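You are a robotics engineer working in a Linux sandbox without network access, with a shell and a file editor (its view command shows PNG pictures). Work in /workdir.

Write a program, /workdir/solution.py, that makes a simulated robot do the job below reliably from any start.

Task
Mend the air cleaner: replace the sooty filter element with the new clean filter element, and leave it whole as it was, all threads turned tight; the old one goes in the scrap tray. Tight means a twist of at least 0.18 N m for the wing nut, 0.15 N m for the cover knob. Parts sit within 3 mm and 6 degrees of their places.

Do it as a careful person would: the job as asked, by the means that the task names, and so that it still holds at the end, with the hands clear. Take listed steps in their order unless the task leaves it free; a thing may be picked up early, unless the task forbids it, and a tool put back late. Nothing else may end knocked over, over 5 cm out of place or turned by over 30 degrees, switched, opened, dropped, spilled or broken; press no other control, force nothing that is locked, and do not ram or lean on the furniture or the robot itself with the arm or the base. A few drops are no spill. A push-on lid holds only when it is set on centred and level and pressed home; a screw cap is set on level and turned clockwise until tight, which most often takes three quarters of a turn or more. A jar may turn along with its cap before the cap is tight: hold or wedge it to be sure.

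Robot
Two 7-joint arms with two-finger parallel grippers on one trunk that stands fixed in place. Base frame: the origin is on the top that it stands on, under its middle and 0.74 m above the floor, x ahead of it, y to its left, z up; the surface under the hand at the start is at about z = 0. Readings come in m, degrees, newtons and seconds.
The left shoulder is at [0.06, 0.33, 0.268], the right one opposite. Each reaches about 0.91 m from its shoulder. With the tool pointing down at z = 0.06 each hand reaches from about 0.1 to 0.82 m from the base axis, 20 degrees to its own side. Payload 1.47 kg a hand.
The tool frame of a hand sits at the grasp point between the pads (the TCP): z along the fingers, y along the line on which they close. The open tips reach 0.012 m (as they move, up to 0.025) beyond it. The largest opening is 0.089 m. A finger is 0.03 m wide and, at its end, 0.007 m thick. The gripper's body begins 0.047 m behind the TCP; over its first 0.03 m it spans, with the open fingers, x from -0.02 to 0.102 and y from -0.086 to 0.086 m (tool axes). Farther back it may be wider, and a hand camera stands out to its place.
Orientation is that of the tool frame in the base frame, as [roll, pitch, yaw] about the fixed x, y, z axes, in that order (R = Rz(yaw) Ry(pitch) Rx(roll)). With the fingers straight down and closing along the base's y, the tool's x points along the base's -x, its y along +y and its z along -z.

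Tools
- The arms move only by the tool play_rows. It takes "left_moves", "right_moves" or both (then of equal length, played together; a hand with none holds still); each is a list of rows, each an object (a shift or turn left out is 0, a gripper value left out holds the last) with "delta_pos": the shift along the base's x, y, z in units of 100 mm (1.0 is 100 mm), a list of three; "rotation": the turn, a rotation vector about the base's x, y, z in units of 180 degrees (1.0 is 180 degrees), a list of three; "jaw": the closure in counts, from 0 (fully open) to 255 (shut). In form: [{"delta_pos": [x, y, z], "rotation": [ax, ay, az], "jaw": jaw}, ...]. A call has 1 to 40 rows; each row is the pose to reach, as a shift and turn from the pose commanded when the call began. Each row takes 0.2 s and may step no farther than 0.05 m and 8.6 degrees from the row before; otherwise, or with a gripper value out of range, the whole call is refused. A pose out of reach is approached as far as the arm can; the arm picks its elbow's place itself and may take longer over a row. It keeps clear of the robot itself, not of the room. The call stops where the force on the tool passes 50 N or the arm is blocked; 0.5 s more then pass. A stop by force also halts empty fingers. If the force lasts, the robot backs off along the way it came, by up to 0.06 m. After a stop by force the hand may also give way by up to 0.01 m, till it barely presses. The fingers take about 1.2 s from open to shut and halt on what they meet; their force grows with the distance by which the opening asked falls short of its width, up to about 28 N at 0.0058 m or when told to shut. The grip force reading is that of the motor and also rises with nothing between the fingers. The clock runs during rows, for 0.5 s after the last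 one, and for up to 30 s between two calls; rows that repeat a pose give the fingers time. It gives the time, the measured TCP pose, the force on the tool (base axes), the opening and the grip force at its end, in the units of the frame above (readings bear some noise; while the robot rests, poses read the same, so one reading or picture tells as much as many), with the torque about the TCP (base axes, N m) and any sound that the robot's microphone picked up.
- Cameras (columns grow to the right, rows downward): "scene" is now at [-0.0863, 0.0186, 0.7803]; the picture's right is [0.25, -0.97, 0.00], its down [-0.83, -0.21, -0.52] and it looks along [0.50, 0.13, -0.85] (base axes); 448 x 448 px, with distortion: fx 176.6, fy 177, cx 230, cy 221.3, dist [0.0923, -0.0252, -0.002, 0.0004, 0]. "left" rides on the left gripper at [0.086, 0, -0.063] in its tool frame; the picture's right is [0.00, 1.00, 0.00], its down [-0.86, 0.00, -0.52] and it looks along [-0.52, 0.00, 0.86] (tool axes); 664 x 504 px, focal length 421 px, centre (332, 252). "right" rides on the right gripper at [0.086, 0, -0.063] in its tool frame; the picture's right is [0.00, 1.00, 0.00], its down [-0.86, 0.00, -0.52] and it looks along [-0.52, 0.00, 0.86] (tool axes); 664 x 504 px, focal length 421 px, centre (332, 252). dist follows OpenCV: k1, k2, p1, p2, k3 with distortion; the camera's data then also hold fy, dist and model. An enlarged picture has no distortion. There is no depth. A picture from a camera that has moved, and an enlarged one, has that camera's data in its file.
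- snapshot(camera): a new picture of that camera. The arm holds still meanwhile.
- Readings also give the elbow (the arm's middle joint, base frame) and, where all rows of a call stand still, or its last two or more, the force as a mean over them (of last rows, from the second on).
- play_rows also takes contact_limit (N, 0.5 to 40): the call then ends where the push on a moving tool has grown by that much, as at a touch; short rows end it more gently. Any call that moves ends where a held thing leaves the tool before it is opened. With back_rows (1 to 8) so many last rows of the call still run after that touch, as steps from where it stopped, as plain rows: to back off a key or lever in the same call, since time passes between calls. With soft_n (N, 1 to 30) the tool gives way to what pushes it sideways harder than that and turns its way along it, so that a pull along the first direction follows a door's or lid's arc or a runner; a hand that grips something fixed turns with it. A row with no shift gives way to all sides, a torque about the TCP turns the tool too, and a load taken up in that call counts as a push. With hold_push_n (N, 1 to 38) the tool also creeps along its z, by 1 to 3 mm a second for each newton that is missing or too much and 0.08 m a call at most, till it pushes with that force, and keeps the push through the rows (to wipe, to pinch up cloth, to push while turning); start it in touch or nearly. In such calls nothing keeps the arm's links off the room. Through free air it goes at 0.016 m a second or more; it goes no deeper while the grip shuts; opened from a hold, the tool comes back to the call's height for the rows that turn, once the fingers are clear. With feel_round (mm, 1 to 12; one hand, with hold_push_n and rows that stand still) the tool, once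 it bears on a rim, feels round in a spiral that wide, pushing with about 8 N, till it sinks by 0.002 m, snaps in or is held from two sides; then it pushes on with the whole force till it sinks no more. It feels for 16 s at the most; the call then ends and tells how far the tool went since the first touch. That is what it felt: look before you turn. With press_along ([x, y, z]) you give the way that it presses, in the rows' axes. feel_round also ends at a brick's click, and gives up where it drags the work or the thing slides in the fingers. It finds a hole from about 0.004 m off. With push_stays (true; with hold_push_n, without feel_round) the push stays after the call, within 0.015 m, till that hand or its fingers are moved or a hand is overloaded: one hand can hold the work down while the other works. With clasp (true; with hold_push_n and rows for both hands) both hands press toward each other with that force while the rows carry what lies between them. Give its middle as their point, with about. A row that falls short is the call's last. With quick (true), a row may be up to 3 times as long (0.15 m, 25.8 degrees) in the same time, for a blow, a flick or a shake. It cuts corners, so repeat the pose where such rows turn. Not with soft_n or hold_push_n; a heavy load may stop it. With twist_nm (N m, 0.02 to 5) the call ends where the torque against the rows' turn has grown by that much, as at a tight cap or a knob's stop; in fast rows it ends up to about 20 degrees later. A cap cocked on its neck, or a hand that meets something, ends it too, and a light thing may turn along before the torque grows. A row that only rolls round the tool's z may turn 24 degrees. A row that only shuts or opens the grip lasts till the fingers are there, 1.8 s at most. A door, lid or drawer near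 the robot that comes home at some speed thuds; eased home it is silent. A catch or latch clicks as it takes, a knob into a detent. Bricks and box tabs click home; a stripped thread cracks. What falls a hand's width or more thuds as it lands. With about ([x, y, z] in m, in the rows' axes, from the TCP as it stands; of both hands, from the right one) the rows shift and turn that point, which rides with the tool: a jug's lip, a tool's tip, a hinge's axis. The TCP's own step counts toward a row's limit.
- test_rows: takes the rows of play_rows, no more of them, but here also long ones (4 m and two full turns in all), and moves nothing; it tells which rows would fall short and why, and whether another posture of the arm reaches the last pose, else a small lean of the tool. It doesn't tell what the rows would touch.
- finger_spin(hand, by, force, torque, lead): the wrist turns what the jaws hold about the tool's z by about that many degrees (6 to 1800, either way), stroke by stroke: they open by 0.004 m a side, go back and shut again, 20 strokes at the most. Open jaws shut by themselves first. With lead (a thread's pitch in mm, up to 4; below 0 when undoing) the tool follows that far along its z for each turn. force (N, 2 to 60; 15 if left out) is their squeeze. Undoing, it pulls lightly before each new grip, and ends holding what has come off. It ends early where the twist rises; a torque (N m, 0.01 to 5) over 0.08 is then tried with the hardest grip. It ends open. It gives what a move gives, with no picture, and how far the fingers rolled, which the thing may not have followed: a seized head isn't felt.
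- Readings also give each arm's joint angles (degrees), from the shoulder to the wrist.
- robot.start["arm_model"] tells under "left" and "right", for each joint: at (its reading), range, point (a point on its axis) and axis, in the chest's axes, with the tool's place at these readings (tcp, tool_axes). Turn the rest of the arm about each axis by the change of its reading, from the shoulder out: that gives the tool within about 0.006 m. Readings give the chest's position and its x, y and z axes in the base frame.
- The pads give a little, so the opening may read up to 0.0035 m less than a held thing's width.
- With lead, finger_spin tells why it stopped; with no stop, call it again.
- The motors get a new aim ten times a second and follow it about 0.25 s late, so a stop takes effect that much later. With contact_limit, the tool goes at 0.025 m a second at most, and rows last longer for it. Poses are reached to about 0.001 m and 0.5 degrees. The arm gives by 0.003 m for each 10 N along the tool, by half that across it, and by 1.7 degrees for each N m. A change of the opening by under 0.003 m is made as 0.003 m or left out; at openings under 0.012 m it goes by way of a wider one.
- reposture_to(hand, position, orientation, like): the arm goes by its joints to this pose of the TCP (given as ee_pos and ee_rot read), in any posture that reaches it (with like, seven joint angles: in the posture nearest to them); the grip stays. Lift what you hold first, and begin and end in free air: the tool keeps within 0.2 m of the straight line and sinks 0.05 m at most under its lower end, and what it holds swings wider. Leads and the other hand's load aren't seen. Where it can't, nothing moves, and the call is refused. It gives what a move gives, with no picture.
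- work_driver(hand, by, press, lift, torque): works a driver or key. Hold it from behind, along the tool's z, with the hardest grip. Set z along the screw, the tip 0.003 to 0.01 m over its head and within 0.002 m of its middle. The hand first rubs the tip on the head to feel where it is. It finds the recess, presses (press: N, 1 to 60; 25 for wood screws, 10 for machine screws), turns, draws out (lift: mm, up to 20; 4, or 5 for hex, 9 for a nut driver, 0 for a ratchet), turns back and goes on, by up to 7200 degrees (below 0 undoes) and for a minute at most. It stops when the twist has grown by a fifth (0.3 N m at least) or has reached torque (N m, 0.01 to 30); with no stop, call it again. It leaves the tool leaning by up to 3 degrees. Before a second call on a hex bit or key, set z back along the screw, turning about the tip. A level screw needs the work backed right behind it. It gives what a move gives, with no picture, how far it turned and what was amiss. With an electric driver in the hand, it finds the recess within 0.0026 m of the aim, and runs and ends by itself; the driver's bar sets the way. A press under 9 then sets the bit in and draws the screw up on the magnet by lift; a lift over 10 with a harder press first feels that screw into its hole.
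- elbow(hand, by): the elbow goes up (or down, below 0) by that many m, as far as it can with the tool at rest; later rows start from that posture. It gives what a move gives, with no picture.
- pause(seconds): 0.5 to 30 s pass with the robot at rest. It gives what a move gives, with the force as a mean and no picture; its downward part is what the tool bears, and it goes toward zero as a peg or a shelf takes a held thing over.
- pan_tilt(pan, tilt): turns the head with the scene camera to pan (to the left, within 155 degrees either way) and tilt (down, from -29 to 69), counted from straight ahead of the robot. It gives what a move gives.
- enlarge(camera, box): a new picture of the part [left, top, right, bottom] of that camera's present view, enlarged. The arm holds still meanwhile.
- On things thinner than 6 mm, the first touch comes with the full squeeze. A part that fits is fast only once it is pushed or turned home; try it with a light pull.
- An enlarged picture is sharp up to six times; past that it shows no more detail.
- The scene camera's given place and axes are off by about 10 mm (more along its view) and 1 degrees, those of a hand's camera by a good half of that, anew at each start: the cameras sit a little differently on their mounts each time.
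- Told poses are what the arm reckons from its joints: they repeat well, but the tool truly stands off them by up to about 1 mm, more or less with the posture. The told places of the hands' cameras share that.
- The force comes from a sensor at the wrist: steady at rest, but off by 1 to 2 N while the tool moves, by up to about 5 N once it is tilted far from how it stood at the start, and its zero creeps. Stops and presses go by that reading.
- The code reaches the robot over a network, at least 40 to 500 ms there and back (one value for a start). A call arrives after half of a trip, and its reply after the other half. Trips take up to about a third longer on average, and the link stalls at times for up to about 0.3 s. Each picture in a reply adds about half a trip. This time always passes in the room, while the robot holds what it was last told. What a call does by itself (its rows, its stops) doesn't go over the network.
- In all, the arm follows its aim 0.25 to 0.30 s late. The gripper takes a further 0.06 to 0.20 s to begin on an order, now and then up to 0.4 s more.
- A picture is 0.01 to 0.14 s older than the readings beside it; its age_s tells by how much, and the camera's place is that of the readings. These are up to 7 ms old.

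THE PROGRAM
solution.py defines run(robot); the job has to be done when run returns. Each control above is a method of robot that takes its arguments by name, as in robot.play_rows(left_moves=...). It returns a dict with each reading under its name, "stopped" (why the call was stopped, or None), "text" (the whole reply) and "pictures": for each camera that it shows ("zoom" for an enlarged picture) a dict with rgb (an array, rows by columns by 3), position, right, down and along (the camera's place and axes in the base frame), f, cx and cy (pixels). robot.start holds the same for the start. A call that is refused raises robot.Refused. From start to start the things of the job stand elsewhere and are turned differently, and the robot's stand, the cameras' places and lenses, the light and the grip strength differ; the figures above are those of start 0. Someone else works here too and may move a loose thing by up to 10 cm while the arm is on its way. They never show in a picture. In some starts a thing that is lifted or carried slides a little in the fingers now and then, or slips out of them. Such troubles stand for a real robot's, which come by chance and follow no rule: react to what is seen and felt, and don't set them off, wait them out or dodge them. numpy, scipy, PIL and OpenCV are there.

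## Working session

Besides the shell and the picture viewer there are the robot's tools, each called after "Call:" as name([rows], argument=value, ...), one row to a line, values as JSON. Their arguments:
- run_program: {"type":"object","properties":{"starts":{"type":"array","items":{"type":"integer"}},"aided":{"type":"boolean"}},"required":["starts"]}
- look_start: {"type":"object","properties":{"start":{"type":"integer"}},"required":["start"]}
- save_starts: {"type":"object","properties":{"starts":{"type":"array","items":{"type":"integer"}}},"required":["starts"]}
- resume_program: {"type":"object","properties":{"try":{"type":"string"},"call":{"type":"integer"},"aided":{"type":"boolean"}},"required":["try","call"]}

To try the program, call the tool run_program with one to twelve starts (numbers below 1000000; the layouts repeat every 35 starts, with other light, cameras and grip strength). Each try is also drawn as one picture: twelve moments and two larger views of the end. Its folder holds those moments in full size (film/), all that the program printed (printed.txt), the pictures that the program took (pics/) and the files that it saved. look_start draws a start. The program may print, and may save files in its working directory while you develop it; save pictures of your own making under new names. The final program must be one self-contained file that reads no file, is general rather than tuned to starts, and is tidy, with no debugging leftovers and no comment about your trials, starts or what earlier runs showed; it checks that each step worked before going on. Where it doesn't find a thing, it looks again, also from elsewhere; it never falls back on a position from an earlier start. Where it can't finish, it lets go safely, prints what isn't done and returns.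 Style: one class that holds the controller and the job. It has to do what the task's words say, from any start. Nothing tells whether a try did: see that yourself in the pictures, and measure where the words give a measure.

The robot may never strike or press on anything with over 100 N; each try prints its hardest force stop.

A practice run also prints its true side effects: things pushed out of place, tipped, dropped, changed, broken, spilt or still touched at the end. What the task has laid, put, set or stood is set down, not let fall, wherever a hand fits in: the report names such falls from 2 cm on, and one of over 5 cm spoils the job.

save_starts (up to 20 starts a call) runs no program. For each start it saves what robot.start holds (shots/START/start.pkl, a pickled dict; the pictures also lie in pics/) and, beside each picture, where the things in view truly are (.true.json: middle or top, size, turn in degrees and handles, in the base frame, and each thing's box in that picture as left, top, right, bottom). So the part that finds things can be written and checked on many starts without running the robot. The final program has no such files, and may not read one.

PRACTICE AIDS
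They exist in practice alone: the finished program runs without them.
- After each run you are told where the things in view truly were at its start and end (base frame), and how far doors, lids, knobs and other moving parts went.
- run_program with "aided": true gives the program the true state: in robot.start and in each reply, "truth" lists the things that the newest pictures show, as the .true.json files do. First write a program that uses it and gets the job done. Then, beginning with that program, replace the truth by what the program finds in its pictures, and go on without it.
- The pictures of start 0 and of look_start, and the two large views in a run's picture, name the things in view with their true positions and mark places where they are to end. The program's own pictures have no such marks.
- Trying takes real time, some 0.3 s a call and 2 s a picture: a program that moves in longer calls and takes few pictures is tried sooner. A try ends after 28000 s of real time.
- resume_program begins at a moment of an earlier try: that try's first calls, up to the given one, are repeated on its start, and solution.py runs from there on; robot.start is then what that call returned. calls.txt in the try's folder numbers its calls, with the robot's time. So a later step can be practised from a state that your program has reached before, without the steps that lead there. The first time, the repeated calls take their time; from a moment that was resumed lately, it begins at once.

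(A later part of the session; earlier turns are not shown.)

```bash
cd /workdir; ls; ls src dev; wc -l src/*.py; cat src/00_head.py src/05_parts.py src/10_init.py
```

```text
dev
mont.py
pics
runs
shots
solution.py
src
src_v1
src_v2
start0
tab.py
dev:
build.sh
cache
cam0.py
d_drop.py
d_full.py
d_log.py
d_mem.py
d_survey.py
d_sv.py
d_t.py
d_x.py
diag.py
diag2.py
diag3.py
ed.py
eff.py
ev0.py
evl.py
evs.py
insp.pkl
insp.py
kin0.py
lay.py
lib0.py
logs.py
logs2.py
mk.sh
mkres.py
mock.py
ov.py
ov2.py
plan.py
sheet.py
show.py
shp.py
sol_v1.py
sum.sh
t1.py
t10.py
t11.py
t12.py
t13.py
t14.py
t15.py
t16.py
t17.py
t18.py
t19.py
t2.py
t20.py
t3.py
t30.py
t31.py
t32.py
t4.py
t5.py
t6.py
t7.py
t8.py
t9.py
tab2.py
truth.pkl
truth0.pkl
views.py

src:
00_head.py
05_parts.py
10_init.py
20_motion.py
30_vision.py
35_edges.py
40_survey.py
50_fallen.py
60_taking.py
65_placing.py
70_fitting.py
80_job.py
90_run.py
    57 src/00_head.py
   147 src/05_parts.py
    30 src/10_init.py
   459 src/20_motion.py
   175 src/30_vision.py
   165 src/35_edges.py
   191 src/40_survey.py
   235 src/50_fallen.py
   193 src/60_taking.py
   109 src/65_placing.py
   121 src/70_fitting.py
   100 src/80_job.py
     8 src/90_run.py
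  1990 total
"""Mend the air cleaner: take it apart, swap the filter element and build it up again.

Lengths are in metres and angles in degrees, joint angles in radians. A "station" is a pose of a
hand: x, y, z, yaw, lean (about the line on which the jaws close) and roll; with neither lean nor
roll it points straight down.
"""
import contextlib
import itertools
import re
from collections import Counter, namedtuple

import cv2
import numpy as np
from scipy.optimize import least_squares
from scipy.spatial.transform import Rotation

SIDE = {"left": 1, "right": -1}
OPEN = 0.0888
SAFE_Z = 0.37
AMPLE = 0.025
SCANT = 0.002
FLIP = np.diag([1.0, -1.0, -1.0, 1.0])
# A way to take a part: the tool's pose in the part's frame, the part's breadth there, the opening
# of the jaws, and how much it is disliked.
Grip = namedtuple("Grip", "pose span opening price")

# The right arm with its forearm folded down, as rows of balls: link, first and last centre as
# seen from the shoulder, radius, count. The left arm is its mirror image.
ARM_BALLS = (
    (0, (0, 0, -0.19), (0, 0, -0.11), 0.063, 3),
    (0, (0, 0, -0.235), (0, 0, -0.235), 0.075, 1),
    (0, (-0.065, 0, -0.235), (-0.065, 0, -0.235), 0.04, 1),
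    (1, (0, 0, -0.07), (0, -0.01, 0), 0.064, 3),
    (2, (0, 0.08, -0.005), (0, 0.08, 0.095), 0.061, 3),
    (2, (0, 0.035, 0.12), (0, 0, 0.16), 0.052, 2),
    (3, (0, 0, 0.22), (0.0525, 0, 0.293), 0.054, 3),
    (4, (0.0525, -0.07, 0.293), (0.125, -0.065, 0.205), 0.05, 3),
    (4, (0.13, -0.02, 0.19), (0.13, 0, 0.14), 0.048, 2),
    (5, (0.13, 0, 0.09), (0.13, -0.06, 0.015), 0.04, 3),
    (5, (0.13, -0.055, -0.0495), (0.13, -0.055, -0.0495), 0.044, 1),
    (6, (0.13, 0.005, -0.0495), (0.206, 0, -0.04), 0.046, 3),
    (6, (0.206, 0, -0.085), (0.206, 0, -0.125), 0.043, 2),
)
# The gripper's body and camera in the tool frame: centre and radius.
HAND_BALLS = (
    (0, 0.025, -0.075, 0.032), (0, -0.025, -0.075, 0.032), (0, 0.02, -0.12, 0.039),
    (0, -0.02, -0.12, 0.039), (0.094, 0, -0.08, 0.021), (0.06, 0, -0.11, 0.015),
    (-0.038, 0, -0.1, 0.025),
)
# The camera mast as rounded boxes: centre, half sizes, rounding, lean about y.
MAST = (
    ((0, 0, 0.03), (0, 0, 0.03), 0.053, 0), ((-0.027, 0, 0.092), (0.09, 0.021, 0.003), 0.008, 0),
    ((-0.088, 0, 0.395), (0, 0, 0.31), 0.024, -14.7), ((-0.15, 0, 0.81), (0, 0, 0.02), 0.1, 0),
)
# The joint angles that are preferred, and the price per radian of straying from each.
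WORKING = np.radians([0, -10, 0, 115, 0, 70, 0]), np.array([0, 0, 0.5, 0, 0.5, 0, 0.25])
RESTING = np.radians([-135, 14, 100, 85, 0, 100, 0]), np.array([6, 12, 0, 0, 0, 0, 0.25])

# What the things look like, each in a frame under its middle with x along its length.
#   size:    length, breadth and height
#   boxes:   rounded boxes that the arms keep clear of, where the size alone is too coarse
#   solids:  bodies lofted through level oval rings (height, half length, half breadth,
#            squareness); some have a hole, six lobes, ragged edges or a pose of their own
#   colours: ovals on which a colour is expected: colour, height, half length, half breadth,
#            squareness and optionally a shift along y
#   score:   how well the colours have to match
#   period:  the turn after which it looks the same
# and how the loose ones are handled.
#   seat:    height of its foot on the cleaner
#   grip:    height of the grasp point over its foot
#   span:    its breadth between the jaws, which open to "opening" for it
#   soft:    whether the jaws have to stop short so as not to crush it
#   yaws:    the turns of the hand, against the part's own, with which it can be taken
#   slack:   how far off its middle it may be taken
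#   play:    how far it can turn between the shut jaws
#   twist:   the torque, in N m, to which its thread is tightened
ELEMENT = {
    "size": (0.1, 0.052, 0.048),
    "solids": ({"rings": ((0, 0.0497, 0.0262, 2.7), (0.004, 0.0497, 0.0262, 2.7))},
               {"rings": ((0.004, 0.042, 0.018, 2.7), (0.044, 0.042, 0.018, 2.7)), "ragged": True},
               {"rings": ((0.0439, 0.0437, 0.0202, 2.7), (0.0486, 0.0424, 0.0187, 2.7)),
                "hole": (0.0299, 0.0109, 2.7)}),
    "colours": (("dark", 0.047, 0.04, 0.016, 2.7), ("dark", 0.004, 0.045, 0.021, 2.7),
                ("around", 0.0, 0.06, 0.036, 2.7), ("around", 0.047, 0.054, 0.03, 2.7)),
    "score": 0.44, "period": 180,
    "seat": 0.078, "grip": 0.056, "span": 0.04, "opening": 0.058, "yaws": (0, 180), "slack": 0.031}
WING = ((-0.0018, 0.0078, 0.0046, 3), (0.0018, 0.0078, 0.0046, 3))
PARTS = {
    "cleaner": {
        "size": (0.17, 0.11, 0.187),
        "boxes": (((0, 0, 0.003), (0.085, 0.055, 0.003), 0.0, 0),
                  ((0, 0, 0.04), (0.05, 0.025, 0.033), 0.015, 0),
                  ((0, 0, 0.12), (0, 0, 0.052), 0.006, 0)),
        "solids": ({"rings": ((0.0055, 0.0847, 0.0548, 60),)},
                   *({"rings": ((0.0092, 0.0042, 0.0042, 2),), "at": (x, y)}
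                     for x in (0.0727, -0.0727) for y in (0.0428, -0.0428)),
                   {"rings": ((0.0764, 0.0639, 0.04, 2.7),)},
                   {"rings": ((0.0846, 0.0639, 0.04, 2.7),), "hole": (0.062, 0.0381, 2.7)},
                   {"rings": ((0.078, 0.0289, 0.0104, 2.7), (0.0847, 0.0265, 0.0082, 2.7))}),
        "colours": (("red", 0.09, 0.052, 0.028, 2.7), ("red", 0.125, 0.052, 0.028, 2.7),
                    ("red", 0.16, 0.022, 0.022, 2), ("base", 0.005, 0.077, 0.048, 9),
                    ("around", 0.0, 0.098, 0.068, 9)),
        "score": 0.3, "period": 180},
    "leaflet": {
        "size": (0.42, 0.193, 0.265),
        "boxes": (((0, -0.025, 0.132), (0.21, 0.001, 0.15), 0.008, -28),
                  ((0, 0, 0), (0.21, 0.097, 0.003), 0.005, 0),
                  ((0, 0.02, 0.07), (0.13, 0.05, 0.07), 0.005, 0)),
        "solids": ({"rings": ((0, 0.21, 0.15, 60),), "at": (0, -0.025, 0.1325, 0, 0, 62)},),
        "colours": (("paper", 0.002, 0.195, 0.085, 9), ("paper", 0.09, 0.195, 0.001, 9, -0.048),
                    ("paper", 0.18, 0.195, 0.001, 9, 0.0), ("paper", 0.25, 0.195, 0.001, 9, 0.038),
                    ("around", 0.0, 0.235, 0.12, 9)),
        "score": 0.42, "period": 360},
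    "tray": {
        "size": (0.16, 0.12, 0.026),
        "boxes": (*(((x, 0, 0.013), (0.001, 0.06, 0.013), 0.0, 0) for x in (0.079, -0.079)),
                  *(((0, y, 0.013), (0.08, 0.001, 0.013), 0.0, 0) for y in (0.059, -0.059))),
        "solids": ({"rings": ((0.002, 0.08, 0.06, 60), (0.026, 0.08, 0.06, 60))},),
        "colours": (("pale", 0.004, 0.06, 0.04, 9), ("pale", 0.02, 0.068, 0.048, 9),
                    ("pale", 0.01, 0.03, 0.02, 2), ("around", 0.0, 0.093, 0.073, 9),
                    ("around", 0.026, 0.093, 0.073, 9)),
        "score": 0.55, "period": 180},
    "new element": ELEMENT,
    "old element": ELEMENT,
    "sleeve": {
        "size": (0.104, 0.056, 0.041),
        "solids": ({"rings": ((0, 0.052, 0.028, 2.7),), "hole": (0.0463, 0.0224, 2.7)},
                   {"rings": ((0, 0.052, 0.028, 2.7), (0.041, 0.052, 0.028, 2.7)),
                    "hole": (0.0463, 0.0224, 2.7), "ragged": True},
                   {"rings": ((0.041, 0.052, 0.028, 2.7),), "hole": (0.0446, 0.0207, 2.7)}),
        "colours": (("green", 0.04, 0.048, 0.024, 2.7), ("green", 0.01, 0.048, 0.024, 2.7),
                    ("around", 0.0, 0.064, 0.04, 2.7), ("around", 0.04, 0.062, 0.038, 2.7)),
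        "score": 0.45, "period": 180, "soft": True,
        "seat": 0.082, "grip": 0.049, "span": 0.056, "opening": 0.075, "yaws": (0, 180)},
    "plate": {
        "size": (0.1, 0.052, 0.013),
        "solids": ({"rings": ((0, 0.05, 0.026, 2.7),), "ragged": True},
                   {"rings": ((0.0037, 0.05, 0.026, 2.7),)},
                   {"rings": ((0.0037, 0.012, 0.012, 2), (0.013, 0.012, 0.012, 2))}),
        "colours": (("pale", 0.004, 0.044, 0.021, 2.7), ("dark", 0.01, 0.008, 0.008, 2),
                    ("around", 0.0, 0.06, 0.036, 2.7)),
        "score": 0.45, "period": 180, "play": 20,
        "seat": 0.126, "grip": 0.0305, "span": 0.024, "opening": 0.04, "yaws": range(0, 360, 45)},
    "nut": {
        "size": (0.04, 0.017, 0.02),
        "solids": ({"rings": ((0, 0.0083, 0.0083, 2), (0.0122, 0.007, 0.007, 2)),
                    "hole": (0.0042, 0.0042, 2)},
                   {"rings": WING, "at": (0.0132, 0, 0.0118, 0, -50, 90)},
                   {"rings": WING, "at": (-0.0132, 0, 0.0118, 180, -50, 90)}),
        "colours": (("steel", 0.012, 0.0056, 0.0056, 2), ("steel", 0.014, 0.016, 0.0005, 2),
                    ("around", 0.0, 0.028, 0.02, 2)),
        "score": 0.4, "period": 180, "twist": 0.27, "play": 25,
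        "seat": 0.139, "grip": 0.028, "span": 0.016, "opening": 0.05, "yaws": (0, 180)},
    "cover": {
        "size": (0.12, 0.072, 0.089),
        "boxes": (((0, 0, 0.03), (0.042, 0.018, 0.015), 0.02, 0),
                  ((0, 0, 0.06), (0.012, 0.012, 0.016), 0.015, 0)),
        "solids": ({"rings": ((0, 0.0596, 0.0357, 2.7), (0.0532, 0.0596, 0.0357, 2.7),
                              (0.0663, 0.0271, 0.0271, 2), (0.086, 0.0262, 0.0262, 2),
                              (0.089, 0.0246, 0.0246, 2))},),
        "colours": (("red", 0.012, 0.052, 0.028, 2.7), ("red", 0.047, 0.052, 0.028, 2.7),
                    ("red", 0.082, 0.022, 0.022, 2), ("around", 0.0, 0.072, 0.048, 2.7)),
        "score": 0.45, "period": 180, "play": 20,
        "seat": 0.078, "grip": 0.092, "span": 0.053, "opening": 0.075, "yaws": range(0, 360, 45)},
    "knob": {
        "size": (0.034, 0.031, 0.02),
        "solids": ({"rings": ((0, 0.008, 0.008, 2),), "hole": (0.003, 0.003, 2)},
                   {"rings": ((0.001, 0.008, 0.008, 2), (0.0077, 0.008, 0.008, 2)), "ragged": True},
                   {"rings": ((0.0077, 0.016, 0.016, 2), (0.0179, 0.016, 0.016, 2),
                              (0.0201, 0.0141, 0.0141, 2)), "lobes": 0.065},),
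        "colours": (("dark", 0.018, 0.012, 0.012, 2), ("dark", 0.01, 0.012, 0.012, 2),
                    ("around", 0.014, 0.025, 0.025, 2)),
        "score": 0.45, "period": 60, "twist": 0.24,
        "seat": 0.167, "grip": 0.0275, "span": 0.0305, "opening": 0.046, "yaws": range(0, 360, 60)},
}
# Stations of the left hand for resting, standing by and surveying; the right hand's mirror them.
RESTS = ((0.34, 0.64, 0.46, 25), (0.34, 0.64, 0.46, 60))
STANDBY = ((0.38, 0.4, 0.46, 10), (0.45, 0.25, 0.46, -10), (0.3, 0.55, 0.46, 40),
           (0.2, 0.02, 0.44, -60), (0.18, 0.62, 0.44, 60))
OUTLOOKS = (((0.52, 0.14, 0.48, 10), (0.17, 0.0, 0.48, 90)),
            ((0.25, 0.14, 0.48, 0), (0.05, 0.62, 0.46, 90)),
            ((0.4, 0.3, 0.48, 90), (0.35, 0.2, 0.48, -90)))
UPRIGHT = (0,)
LEANS = (0, 20, -20, 40, -40, 60, -60)
STEEPEST = 62
TOPPLED = 12
ALOFT = 0.05
# The lines along which the jaws may close on a fallen part: yaw and roll in the part's frame.
JAW_LINES = (*((yaw, 0) for yaw in range(0, 180, 30)), (0, 90))
UP = np.array([0, 0, 1, 0, 0, 0])
HALF_TURN = np.array([0, 0, 0, 180, 0, 0])
PADS = 0.018
DETOUR = 7
# Ways to bring the old element down on the tray's floor: x, y, yaw and tilt.
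IN_TRAY = (*((0, 0, yaw, tilt) for yaw in (0, 25, -25, 50, -50) for tilt in (0, 12, -12)),
           *((x, y, 0, 0) for x in (0.018, -0.018) for y in (0.016, -0.016)))
TRAY_FLOOR = 0.004
WORK_AREA = (-0.5, -0.8, 0.8, 0.8)
CELL = 0.01
CLEAR_Z = 0.212
LEAD = 0.0008
AS_FOUND = ("old element", "sleeve", "plate", "nut", "cover", "knob")
AS_LEFT = ("new element", *AS_FOUND[1:])
SURE = 0.4


class AirCleanerJob:
    """Controller for both arms, and the job that it does with them."""

    class Slipped(Exception):
        """A load has left the jaws."""

    def __init__(self, robot):
        self.robot = robot
        self.state = dict(robot.start)
        self.random = np.random.default_rng(0)
        self.aim = {hand: self.tool(hand) for hand in SIDE}
        self.arms = {}                      # kinematic model of each arm
        self.lenses = {}                    # where each camera is told to sit on its hand
        self.mounts = {}                    # how it truly sits, as seen from there
        self.wood = {}                      # the table's colour in each camera
        self.shapes = {}                    # edges and solids of the parts
        self.bare = None                    # map of the bare table
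        self.brink = None                   # map of how easily a dropped part would leave it
        self.things = {}                    # poses of what stands on the table
        self.stack = {name: self.frame(z=PARTS[name]["seat"]) for name in AS_FOUND}
        self.loads = dict.fromkeys(SIDE)    # what each hand holds: name and pose in the tool frame
        self.spans = dict.fromkeys(SIDE)    # how broad that is between the jaws
        self.grasps = {}                    # the turn of the hand with which a part came off
        self.rests = {}                     # the posture in which each arm last rested
        self.undone = ["old element", *AS_LEFT]
        for hand in SIDE:
            self.build_arm(hand)
```

```bash
cd /workdir; cat src/20_motion.py src/30_vision.py
```

```text
    # ------------------------------------------------------------------ geometry

    @staticmethod
    def wrap(angle, period=360.0):
        return (angle + period / 2) % period - period / 2

    @staticmethod
    def frame(x=0.0, y=0.0, z=0.0, yaw=0.0, pitch=0.0, roll=0.0):
        pose = np.eye(4)
        pose[:3, :3] = Rotation.from_euler("xyz", [roll, pitch, yaw], degrees=True).as_matrix()
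        pose[:3, 3] = x, y, z
        return pose

    @staticmethod
    def numbers_of(pose):
        """The x, y, z, yaw, pitch and roll of a pose."""
        return np.append(pose[:3, 3], Rotation.from_matrix(pose[:3, :3]).as_euler("ZYX", degrees=True))

    @staticmethod
    def apply(pose, points):
        return np.asarray(points) @ pose[:3, :3].T + pose[:3, 3]

    @staticmethod
    def yaw_of(pose):
        return float(np.degrees(np.arctan2(pose[1, 0], pose[0, 0])))

    def tool_frame(self, station):
        return self.frame(*station) @ FLIP

    def station_at(self, tool):
        return self.numbers_of(tool @ FLIP)

    @staticmethod
    def plumb(x, y, z, yaw):
        """The station of a hand that points straight down."""
        return np.array([x, y, z, yaw, 0, 0])

    @staticmethod
    def tilt_of(pose):
        return float(np.degrees(np.arccos(np.clip(pose[2, 2], -1, 1))))

    @staticmethod
    def tip_reach(width):
        """How far the finger tips reach beyond the grasp point at this opening."""
        return float(np.interp(width, [0.015, 0.03, 0.045, 0.06, 0.075, OPEN],
                               [0.0255, 0.0251, 0.0239, 0.0213, 0.0173, 0.0124]))

    # ------------------------------------------------------------------ model of the arms

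    def build_arm(self, hand):
        model, start = self.robot.start["arm_model"][hand], self.robot.start
        chest = np.eye(4)
        chest[:3, :3], chest[:3, 3] = np.transpose(start["chest axes"]), start["chest position"]
        axes = np.array(model["axis"]) @ chest[:3, :3].T
        axes /= np.linalg.norm(axes, axis=1)[:, None]
        cross = np.cross(np.eye(3), axes[:, None])
        arm = self.arms[hand] = {
            "at": np.radians(model["at"]), "range": np.radians(model["range"]), "axes": axes,
            "points": self.apply(chest, model["point"]), "cross": cross, "cross2": cross @ cross,
            "tcp": self.apply(chest, model["tcp"]),
            "tool": chest[:3, :3] @ np.transpose(model["tool_axes"])}
        arm["range"][[3, 5], 0] = np.radians([38, 0])
        turns, shifts = self.links(hand, np.radians([[0, 0, 0, 180, 0, 0, 0]]))
        balls = [(link, turns[0, link].T @ (arm["points"][1] + centre * [1, -SIDE[hand], 1]
                                            - shifts[0, link]), radius)
                 for link, first, last, radius, count in ARM_BALLS
                 for centre in np.linspace(first, last, count)]
        arm["link"], arm["centres"], arm["radii"] = (np.array(column) for column in zip(*balls))

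    def links(self, hand, postures):
        """Turn and shift of every link, for a batch of postures."""
        arm = self.arms[hand]
        angles = (postures - arm["at"])[:, :, None, None]
        own = np.eye(3) + np.sin(angles) * arm["cross"] + (1 - np.cos(angles)) * arm["cross2"]
        steps = arm["points"][:, :, None] - own @ arm["points"][:, :, None]
        turns, shifts = np.empty((len(postures), 8, 3, 3)), np.zeros((len(postures), 8, 3))
        turns[:, 0] = np.eye(3)
        for joint in range(7):
            shifts[:, joint + 1] = shifts[:, joint] + (turns[:, joint] @ steps[:, joint])[..., 0]
            turns[:, joint + 1] = turns[:, joint] @ own[:, joint]
        return turns, shifts

    def step_towards(self, hand, postures, stations):
        """The smallest joint motion towards each station, which is the one that the arm takes."""
        arm = self.arms[hand]
        turns, shifts = self.links(hand, postures)
        tcp = turns[:, 7] @ arm["tcp"] + shifts[:, 7]
        axes = (turns[:, :7] @ arm["axes"][:, :, None])[..., 0]
        points = (turns[:, :7] @ arm["points"][:, :, None])[..., 0] + shifts[:, :7]
        jacobian = np.concatenate([np.cross(axes, tcp[:, None] - points), axes], axis=2)
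        wanted = Rotation.from_euler("ZYX", stations[:, 3:], degrees=True).as_matrix() * [1, -1, -1]
        twist = Rotation.from_matrix(wanted @ (turns[:, 7] @ arm["tool"]).transpose(0, 2, 1))
        error = np.concatenate([stations[:, :3] - tcp, twist.as_rotvec()], axis=1)
        gram = jacobian.transpose(0, 2, 1) @ jacobian + 1e-5 * np.eye(6)
        step = (jacobian @ np.linalg.solve(gram, error[:, :, None]))[..., 0]
        step /= np.maximum(1, np.abs(step).max(axis=1) / 0.7)[:, None]
        return postures + step, np.linalg.norm(error[:, :3], axis=1)

    def postures_at(self, hand, stations, count):
        """Random postures at each station, and the station that each is for."""
        index = np.repeat(np.arange(len(stations)), count)
        goals = stations[index]
        spread = np.radians([0, 40, 75, 25, 30, 25, 120])
        postures = WORKING[0] + spread * self.random.normal(size=(len(goals), 7))
        away = goals[:, :2] - self.arms[hand]["points"][1, :2]
        postures[:, 0] = np.arctan2(away[:, 1], away[:, 0]) * self.arms[hand]["axes"][0, 2]
        postures[:, 0] -= postures[:, 2]
        for _ in range(14):
            postures, error = self.step_towards(hand, postures, goals)
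        postures = self.wrap(postures - WORKING[0], 2 * np.pi) + WORKING[0]
        low, high = self.arms[hand]["range"].T
        good = (error < 5e-4) & np.all((postures > low) & (postures < high), axis=1)
        good &= np.abs(postures[:, 4]) < 1.8
        return postures[good], index[good]

    def hand_balls(self, width, load=None):
        """The hand at this opening, with what it holds, as balls in the tool frame."""
        reach, balls = self.tip_reach(width), list(HAND_BALLS)
        for side in (1, -1):
            balls += [(0, side * (0.044 + width / 3), -0.062, 0.017),
                      (0, side * (width / 2 + 0.007), reach - 0.042, 0.016),
                      (0.009, side * (width / 2 + 0.003), reach - 0.007, 0.007),
                      (-0.009, side * (width / 2 + 0.003), reach - 0.007, 0.007)]
        if load:
            name, pose = load
            length, breadth, height = PARTS[name]["size"]
            radius = min(breadth, height + 0.01) / 2
            spread = [np.linspace(radius - half, half - radius, 3 if half > 1.5 * radius else 1)
                      for half in (length / 2, breadth / 2)]
            balls += [(*self.apply(pose, (x, y, min(radius, height / 2))), 0.9 * radius)
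                      for x, y in itertools.product(*spread)]
        return np.array(balls)

    def balls(self, hand, postures, tool_balls):
        arm = self.arms[hand]
        turns, shifts = self.links(hand, postures)
        link = np.concatenate([arm["link"], np.full(len(tool_balls), 7)])
        local = np.concatenate([arm["centres"], tool_balls[:, :3] @ arm["tool"].T + arm["tcp"]])
        centres = np.concatenate([local[link == k] @ turns[:, k].transpose(0, 2, 1)
                                  + shifts[:, k, None] for k in range(8)], axis=1)
        return centres, np.concatenate([arm["radii"], tool_balls[:, 3]]), link

    def balls_now(self, hand, posture=None):
        posture = self.posture(hand) if posture is None else posture
        centres, radii, link = self.balls(hand, posture[None], self.hand_balls(self.width(hand)))
        return centres[0], radii, link

    # ------------------------------------------------------------------ clearance

    def room(self, ignore=(), held=()):
        """The mast and all known things as rounded boxes: pose, half sizes, rounding."""
        boxes = [(self.frame(*centre, pitch=lean), half, rounding)
                 for centre, half, rounding, lean in MAST]
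        mounted = self.mounted() if "cleaner" in set(self.things) - set(ignore) else []
        for name, pose in (*self.things.items(), *mounted, *held):
            if name not in ignore:
                boxes += [(pose @ self.frame(*centre, roll=lean), half, rounding)
                          for centre, half, rounding, lean in self.boxes_of(name)]
        return boxes

    @staticmethod
    def boxes_of(name):
        if "boxes" in PARTS[name]:
            return PARTS[name]["boxes"]
        length, breadth, height = PARTS[name]["size"]
        return [((0, 0, height / 2), (length / 2, breadth / 2, height / 2), 0.0, 0)]

    @staticmethod
    def box_distance(points, box):
        pose, half, rounding = box
        local = (points - pose[:3, 3].astype(points.dtype)) @ pose[:3, :3].astype(points.dtype)
        outside = np.maximum(np.abs(local) - np.asarray(half, points.dtype), 0)
        return np.sqrt(np.einsum("...i,...i->...", outside, outside)) - rounding

    @staticmethod
    def ball_gaps(centres, radii, others, other_radii):
        squares = (np.einsum("...i,...i->...", centres, centres)[..., None]
                   + np.einsum("...i,...i->...", others, others)[..., None, :]
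                   - 2 * centres @ np.swapaxes(others, -1, -2))
        gaps = np.sqrt(np.maximum(squares, 0)) - (radii[:, None] + other_radii).astype(np.float32)
        return gaps.reshape(len(centres), -1).min(axis=1)

    def clearance(self, hand, postures, tool_balls, ignore=(), other_posture=None):
        """The least gap to the room and the robot in each posture; joint limits count as gaps."""
        centres, radii, link = self.balls(hand, postures, tool_balls)
        centres = centres.astype(np.float32)
        low, high = self.arms[hand]["range"].T
        gaps = np.minimum(postures - low, high - postures) * [0.1, 0.1, 0.1, 0.2, 0.1, 0.1, 0.1]
        gap = gaps.min(axis=1) - 0.002
        moving, far, near = link >= 2, link >= 5, link <= 3
        flat = np.ascontiguousarray(centres[:, moving])
        for box in self.room(ignore):
            gap = np.minimum(gap, (self.box_distance(flat, box) - radii[moving]).min(axis=1))
        body = np.arange(len(link)) < len(self.arms[hand]["link"]) + len(HAND_BALLS)
        lowest = centres[..., 2] - radii - np.interp(link, [4, 5, 7], [0.08, 0.05, 0.01])
        gap = np.minimum(gap, lowest[:, moving & body].min(axis=1))
        gap = np.minimum(gap, self.ball_gaps(centres[:, far], radii[far],
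                                             centres[:, near], radii[near]))
        others, other_radii, _ = self.balls_now(self.other(hand), other_posture)
        return np.minimum(gap, self.ball_gaps(flat, radii[moving], others.astype(np.float32),
                                              other_radii))

    @staticmethod
    def judge(gaps, leaving):
        """The least gap and the cost of each track. An arm may leave a place that is too narrow."""
        if leaving:
            fading = np.maximum(0, 1 - np.arange(len(gaps)) / 6)[:, None]
            gaps = gaps + fading * np.maximum(0, 3 * SCANT - gaps[0])
        crowding = np.maximum(0, 1 - gaps / AMPLE) ** 2
        return gaps.min(axis=0), 10 * (crowding.mean(axis=0) + crowding.max(axis=0))

    def rehearse(self, hand, postures, paths, tool_balls, ignore=(), other_posture=None,
                 leaving=False):
        """Follow a batch of paths in thought: the last postures, least gaps and costs."""
        track, jerk = [postures], [np.zeros(len(postures))]
        for begin, end in zip(paths.transpose(1, 0, 2), paths.transpose(1, 0, 2)[1:]):
            count = int(np.ceil(np.abs((end - begin) / [0.035, 0.035, 0.04, 20, 9, 9]).max() - 1e-6))
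            for share in np.arange(1, count + 1) / max(count, 1):
                for _ in range(2):
                    postures, error = self.step_towards(hand, postures,
                                                        begin + share * (end - begin))
                swing = np.abs(postures - track[-1])[:, :6].max(axis=1)
                jerk.append(np.maximum(swing / 0.55, error / 0.015))
                track.append(postures)
        gaps = self.clearance(hand, np.concatenate(track), tool_balls, ignore, other_posture)
        gaps = np.minimum(gaps.reshape(len(track), -1), 0.05 * (1 - np.array(jerk)))
        gaps, costs = self.judge(gaps, leaving)
        return postures, gaps, costs + self.exposure(hand, paths)

    def exposure(self, hand, paths):
        """The price of carrying a load on these paths where, if it slipped, it would be lost."""
        if not self.loads[hand]:
            return 0.0
        risks = self.at(self.brink, np.linspace(paths[:, :-1], paths[:, 1:], 8)).mean(axis=0)
        return 15 * np.sum(risks * (0.04 + np.linalg.norm(np.diff(paths[..., :3], axis=1), axis=2)), axis=1)

    # ------------------------------------------------------------------ commands

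    def call(self, control, **arguments):
        reply = getattr(self.robot, control)(**arguments)
        if "time" in reply:
            self.state.update(reply)
        if "left the tool" in (reply.get("stopped") or ""):
            self.check_load()
        return reply

    @staticmethod
    def other(hand):
        return "left" if hand == "right" else "right"

    def posture(self, hand):
        return np.radians(self.state[hand + "_joint angles"])

    def width(self, hand):
        return self.state[hand + "_width"]

    def force(self, hand):
        return np.array(self.state[hand + "_wrist_force"])

    def tool(self, hand):
        roll, pitch, yaw = self.state[hand + "_ee_rot"]
        return self.frame(*self.state[hand + "_ee_pos"], yaw, pitch, roll)

    def station(self, hand):
        """The station that the hand was last sent to."""
        return self.station_at(self.aim[hand])

    def rows(self, hand, steps):
        """A row for each step, which is a station or an opening of the jaws, and the last pose."""
        origin = pose = self.aim[hand]
        rows, last = [], np.zeros(3)
        for step in steps:
            pose = pose if np.isscalar(step) else self.tool_frame(step)
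            turn = Rotation.from_matrix(pose[:3, :3] @ origin[:3, :3].T).as_rotvec() / np.pi
            if np.linalg.norm(turn - last) > 1:
                turn *= 1 - 2 / np.linalg.norm(turn)
            last = turn
            rows.append({"delta_pos": (10 * (pose[:3, 3] - origin[:3, 3])).round(6).tolist(),
                         "rotation": turn.round(6).tolist()})
            if np.isscalar(step):
                rows[-1]["jaw"] = int(np.clip(round(255 * (1 - step / OPEN)), 0, 255))
        return {hand + "_moves": rows}, pose

    def play(self, hand, steps, **options):
        """Go through some steps; tell whether all of them were reached."""
        for first in range(0, len(steps), 40):
            rows, pose = self.rows(hand, steps[first:first + 40])
            reply = self.call("play_rows", **rows, **options)
            if reply["stopped"] or "out of reach" in reply["text"]:
                self.aim[hand] = self.tool(hand)
                return False
< truncated lines 292-383 >
...> 1e-3 and not self.play(hand, steps):
                return False
        return True

    def go_by_rows(self, hand, options, tool_balls):
        _, gap, _, path = self.best_route(hand, options, np.zeros(len(options)), tool_balls, (), 100)
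        return gap > SCANT and self.follow(hand, path)

    def change_posture(self, hand, choices, options, tool_balls, height):
        """Go by the joints, above everything on the table, to one of the chosen postures."""
        here = self.station(hand)
        if here[2] < height - 0.01:
            tops = np.array([[self.plumb(here[0] + x, here[1] + y, height, here[3])]
                             for x, y in itertools.product((0, 0.09, -0.09), repeat=2)])
            if not self.go_by_rows(hand, tops, tool_balls):
                return False
        choices = choices[:80]
        start, goals = self.posture(hand), np.array([posture for _, posture, _ in choices])
        sweeps = np.linspace(start, goals, 25)
        gaps = self.clearance(hand, sweeps.reshape(-1, 7), tool_balls).reshape(sweeps.shape[:2])
        gaps, costs = self.judge(gaps, True)
        costs += [cost for _, _, cost in choices] + 0.5 * np.abs(goals - start).sum(axis=1)
        costs += 3 * (np.abs(goals[:, 1]) < 0.14)
        turns, shifts = self.links(hand, sweeps[::3].reshape(-1, 7))
        arcs = (turns[:, 7] @ self.arms[hand]["tcp"] + shifts[:, 7]).reshape(-1, len(goals), 3)
        costs += self.exposure(hand, arcs.transpose(1, 0, 2))
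        for k in [k for k in np.argsort(costs) if gaps[k] > SCANT][:4]:
            goal = options[choices[k][0], 0].copy()
            goal[2] = max(goal[2], height)
            if self.reposture(hand, goal, goals[k]):
                return True
        return False

    def approach(self, hand, options, width=None, ignore=(), prices=0.0):
        """Take the hand to the first station of one of the options, each a short path that it has
        to be able to follow from there. Returns the option's number, or None."""
        options = np.array(options, float)
        prices, load = np.zeros(len(options)) + prices, self.loads[hand]
        tool_balls = self.hand_balls(self.width(hand) if width is None else width, load)
        height = SAFE_Z + (max(0.0, load[1][2, 3] - 0.025) if load else 0.0)
        changes, blocked = 0, False
        for _ in range(7):
            for detours in (0, 300):
                cost, gap, k, path = self.best_route(hand, options, prices, tool_balls, ignore, detours)
                enough = 0.6 * AMPLE if np.ptp(path[:5, :3], axis=0).max() > 0.01 else 2 * SCANT
                poor = blocked or gap < enough or prices[k] > prices.min() + 6
                poor = poor or not detours and np.any(self.exposure(hand, path[None, :5]) > 4)
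                if not poor:
                    break
            if changes < 3 and (gap < SCANT or blocked or poor and not changes):
                choices = self.best_postures(hand, options, tool_balls, ignore, height, prices)
                if choices and (gap < SCANT or choices[0][2] + 7 * (not blocked) < cost):
                    changes, blocked = changes + 1, False
                    if not self.change_posture(hand, choices, options, tool_balls, height):
                        self.swing_to(hand, self.mirrored(hand, STANDBY))
                    continue
            if gap < SCANT:
                return None
            fault = self.first_fault(hand, path) if gap < AMPLE else None
            if fault is None and self.follow(hand, path):
                return k
            blocked = True
            prices[k] += 8 if fault is not None and fault > 3 else 2
        return None

    def swing_to(self, hand, stations, liking=WORKING):
        """Take a hand to one of some high stations, in a roomy posture."""
        options = np.array(stations, float)[:, None]
        tool_balls = self.hand_balls(self.width(hand), self.loads[hand])
        choices = self.best_postures(hand, options, tool_balls, liking=liking)
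        if choices and self.change_posture(hand, choices, options, tool_balls, SAFE_Z):
            return True
        if not self.go_by_rows(hand, options, tool_balls):
            return False
        if choices:
            self.change_posture(hand, choices, options, tool_balls, SAFE_Z)
        return True

    # ------------------------------------------------------------------ pictures

    def look(self, hand):
        """Let the arm settle and take a picture with the hand's camera."""
        self.call("pause", seconds=0.5)
        self.aim[hand] = self.tool(hand)
        return self.view_of(hand, self.call("snapshot", camera=hand)["pictures"][hand])

    def view_of(self, hand, picture):
        """A hand's picture with what is needed to interpret it."""
        told, tool, width = np.eye(4), self.tool(hand), self.width(hand)
        told[:3] = np.transpose([picture[key] for key in ("right", "down", "along", "position")])
        lens = self.lenses.setdefault(hand, self.apply(np.linalg.inv(tool), told[:3, 3]))
        told[:3, 3] = self.apply(tool, lens)
        focal = picture["f"], picture.get("fy", picture["f"])
        view = {"hand": hand, "told": told, "tool": tool, "focal": np.array(focal, float),
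                "middle": np.array([picture["cx"], picture["cy"]]) - 0.5,
                "dist": picture.get("dist"),
                "rgb": cv2.GaussianBlur(picture["rgb"].astype(np.float32), (0, 0), 0.8),
                "balls": [], "fingers": [], "held": []}
        for arm in SIDE:
            centres, radii, link = self.balls_now(arm)
            shown = link < (7 if arm == hand else 8)
            view["balls"] += list(zip(centres[shown], radii[shown]))
        reach = self.tip_reach(width)
        for side in (1, -1):
            view["fingers"] += [
                (tool @ self.frame(0, side * (width / 2 + 0.005), reach - 0.03), (0.0155, 0.005, 0.03)),
                (tool @ self.frame(0, side * (width / 2 + 0.022), reach - 0.062), (0.012, 0.02, 0.03))]
        if self.loads[hand]:
            view["held"].append((self.loads[hand][0], tool @ self.loads[hand][1]))
        height, breadth = view["rgb"].shape[:2]
        pixels = np.stack(np.meshgrid(np.arange(1.5, breadth, 4), np.arange(1.5, height, 4)), -1)
        flat = (pixels - view["middle"]) / view["focal"]
        if view["dist"] is not None:
            flat = cv2.undistortPoints(flat.reshape(-1, 1, 2), np.eye(3),
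                                       np.array(view["dist"], float)).reshape(flat.shape)
        rays = np.concatenate([flat, np.ones_like(flat[..., :1])], axis=-1)
        view["rays"] = rays / np.linalg.norm(rays, axis=-1, keepdims=True)
        view["colours"] = self.colour_maps(view)
        return view

    def eye(self, view):
        return view["told"] @ self.mounts.get(view["hand"], np.eye(4))

    def project(self, view, points, eye=None):
        eye = self.eye(view) if eye is None else eye
        local = (points - eye[:3, 3]) @ eye[:3, :3]
        flat = np.clip(local[..., :2] / np.maximum(local[..., 2:], 1e-3), -2.5, 2.5)
        if view["dist"] is not None:
            k1, k2, p1, p2, k3 = view["dist"]
            x, y = flat[..., 0], flat[..., 1]
            square = x * x + y * y
            bent = np.minimum(square, (view["rays"][0, 0, 2] ** -2 - 1) * 1.1)
            gain = 1 + bent * (k1 + bent * (k2 + bent * k3))
            flat = np.stack([x * gain + 2 * p1 * x * y + p2 * (square + 2 * x * x),
                             y * gain + 2 * p2 * x * y + p1 * (square + 2 * y * y)], axis=-1)
        return (flat * view["focal"] + view["middle"]).astype(np.float32)

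    def free_range(self, view, ignore=()):
        """How far each ray of a view runs before the robot or a known thing stops it."""
        eye = self.eye(view)
        slack = 0.001 if view["hand"] in self.mounts else 0.008
        rays = view["rays"] @ eye[:3, :3].T
        depth = np.full(rays.shape[:2], 9.0)
        for centre, radius in view["balls"]:
            along = rays @ (centre - eye[:3, 3])
            miss = np.sum((centre - eye[:3, 3]) ** 2) - along ** 2
            hit = (miss < (radius + slack) ** 2) & (along > 0)
            depth[hit] = np.minimum(depth[hit], along[hit] - radius)
        boxes = [(pose, np.add(half, rounding))
                 for pose, half, rounding in self.room(ignore, view["held"])]
        for pose, half in boxes + view["fingers"]:
            origin = (eye[:3, 3] - pose[:3, 3]) @ pose[:3, :3]
            slopes = 1 / (rays @ pose[:3, :3] + 1e-12)
            span = np.add(half, slack) * np.abs(slopes)
            enter, leave = (-origin * slopes - span).max(-1), (-origin * slopes + span).min(-1)
            hit = (enter < leave) & (leave > 0)
            depth[hit] = np.minimum(depth[hit], enter[hit])
        return depth.astype(np.float32)

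    def in_sight(self, view, depth, points, pixels):
        column, row = np.moveaxis(pixels // 4, -1, 0).astype(int)
        inside = (row >= 1) & (row < len(depth) - 1) & (column >= 1) & (column < len(depth[0]) - 1)
        distance = np.linalg.norm(points - self.eye(view)[:3, 3], axis=-1)
        return inside & (depth[row * inside, column * inside] > distance - 0.004)

    @staticmethod
    def ramp(values, zero, one):
        return np.clip((values - zero) / (one - zero), 0, 1)

    def colour_maps(self, view):
        """How much each pixel looks like each material, judged against the table's wood."""
        logs = np.log(view["rgb"] + 10)
        eye = self.eye(view)
        rays = view["rays"] @ eye[:3, :3].T
        ground = eye[:3, 3] + rays * eye[2, 3] / np.maximum(-rays[..., 2:], 1e-3)
        sample = logs[1::4, 1::4][:rays.shape[0], :rays.shape[1]]
        warm, cool = sample[..., 0] - sample[..., 1], sample[..., 2] - sample[..., 1]
        wooden = (np.abs(warm - 0.18) < 0.16) & (np.abs(cool + 0.42) < 0.16)
        wooden &= (sample[..., 1] > 4.2) & (np.abs(ground[..., 1]) < 0.6)
        wooden &= np.abs(ground[..., 0] - 0.2) < 0.35
        if wooden.sum() > 300:
            self.wood[view["hand"]] = np.median(sample[wooden], axis=0)
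        logs -= self.wood.get(view["hand"], np.log([200, 165, 112])).astype(np.float32)
        light, warm, cool = logs.mean(axis=2), logs[..., 0] - logs[..., 1], logs[..., 2] - logs[..., 1]
        ramp, bluish = self.ramp, cool - 0.2 * np.maximum(light, -0.6)
        red, green = ramp(warm, 0.3, 0.45), ramp(-warm - 0.5 * cool, 0.08, 0.16) * ramp(warm, -0.15, -0.22)
        wood = ramp(np.abs(bluish), 0.15, 0.09) * ramp(np.abs(warm), 0.14, 0.08) * ramp(light, -0.8, -0.6)
        yellow = ramp(bluish, -0.25, -0.45) * (1 - red) * (1 - green)
        dark = np.maximum(ramp(light, -0.55, -0.8) * (1 - red) * (1 - green), yellow)
        pale = ramp(bluish - warm, 0.22, 0.34) * ramp(light, -1.0, -0.7) * (1 - green)
        printed = cv2.morphologyEx(pale, cv2.MORPH_CLOSE, np.ones((41, 41), np.uint8))
        return {"wood": wood, "around": wood, "red": red, "green": green, "base": green,
                "steel": (1 - wood) * (1 - red) * (1 - green), "dark": dark, "yellow": yellow, "pale": pale, "paper": printed * (1 - wood)}

    # ------------------------------------------------------------------ finding things by colour

    @staticmethod
    def oval(half_length, half_breadth, squareness, count):
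        """Evenly spaced points on a rounded rectangle."""
        angles = np.linspace(0, 2 * np.pi, 721)
        points = np.stack([np.cos(angles), np.sin(angles)], axis=1)
        points /= np.sum(np.abs(points) ** squareness, axis=1, keepdims=True) ** (1 / squareness)
        points *= half_length, half_breadth
        run = np.append(0, np.cumsum(np.linalg.norm(np.diff(points, axis=0), axis=1)))
        marks = (np.arange(count) + 0.5) * run[-1] / count
        return np.stack([np.interp(marks, run, column) for column in points.T], axis=1)

    def layer(self, views, depths, colour, xs, ys, z, hopeful=False):
        """A level slice through the scene: how far the views agree on a colour at each point."""
        points = np.stack([*np.meshgrid(xs, ys), np.full((len(ys), len(xs)), z)], axis=-1)
        total, count, best = (np.zeros(points.shape[:2], np.float32) for _ in range(3))
        for view, depth in zip(views, depths):
            pixels = self.project(view, points)
            seen = self.in_sight(view, depth, points, pixels)
            value = cv2.remap(view["colours"][colour], pixels, None, cv2.INTER_LINEAR) * seen
            total, count, best = total + value, count + seen, np.maximum(best, value)
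        if hopeful:
            return np.where(count > 0, best, np.float32(0.45))
        return (total + 0.1) / (count + 0.25)

    def search(self, name, views, area=WORK_AREA, facing=None, odds=None):
        """The pose in an area at which a standing thing matches the colours best, and its score.
        It may have to face a place, and a map of the table may weight the score."""
        cell = float(np.clip(PARTS[name]["size"][0] / 22, 0.003, 0.008))
        pad = int((PARTS[name]["size"][0] * 0.62 + 0.04) / cell)
        xs, ys = (np.arange(area[k] - pad * cell, area[k + 2] + pad * cell, cell) for k in (0, 1))
        depths = [self.free_range(view, (name,)) for view in views]
        rings = []
        for colour, height, length, breadth, squareness, *shift in PARTS[name]["colours"]:
            hopeful = colour in ("around", "base")
            rings.append((colour == "around", self.oval(length, breadth, squareness, 24) + (0, sum(shift)),
                          self.layer(views, depths, colour, xs, ys, height, hopeful)))
        rows, columns = len(ys) - 2 * pad, len(xs) - 2 * pad
        places = np.stack(np.meshgrid(xs[pad:-pad], ys[pad:-pad]), axis=-1)
        squares = ((places - WORK_AREA[:2]) / CELL).astype(np.float32)
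        weights = 1 if odds is None else cv2.remap(odds, squares, None, cv2.INTER_LINEAR)
        best = (0.0, np.eye(4))
        for yaw in np.arange(0, PARTS[name]["period"], 4 if facing is not None else 6):
            turn, sums, counts = self.frame(yaw=yaw)[:2, :2], np.zeros((2, rows, columns), np.float32), [0, 0]
            for outside, ring, layer in rings:
                for column, row in np.round(ring @ turn.T / cell).astype(int) + pad:
                    sums[int(outside)] += layer[row:row + rows, column:column + columns]
                counts[int(outside)] += len(ring)
            scores = weights * (sums[0] / counts[0]) ** 2 * (0.4 + 0.6 * sums[1] / counts[1])
            if facing is not None:
                away = places - facing[:2, 3]
                distance = np.linalg.norm(away, axis=-1)
                scores *= (away @ turn[:, 1] > 0.6 * distance + 0.02) & (distance < 0.42)
            row, column = np.unravel_index(scores.argmax(), scores.shape)
            if scores[row, column] > best[0]:
                best = float(scores[row, column]), self.frame(*places[row, column], 0, yaw)
        return best[1], best[0]
```

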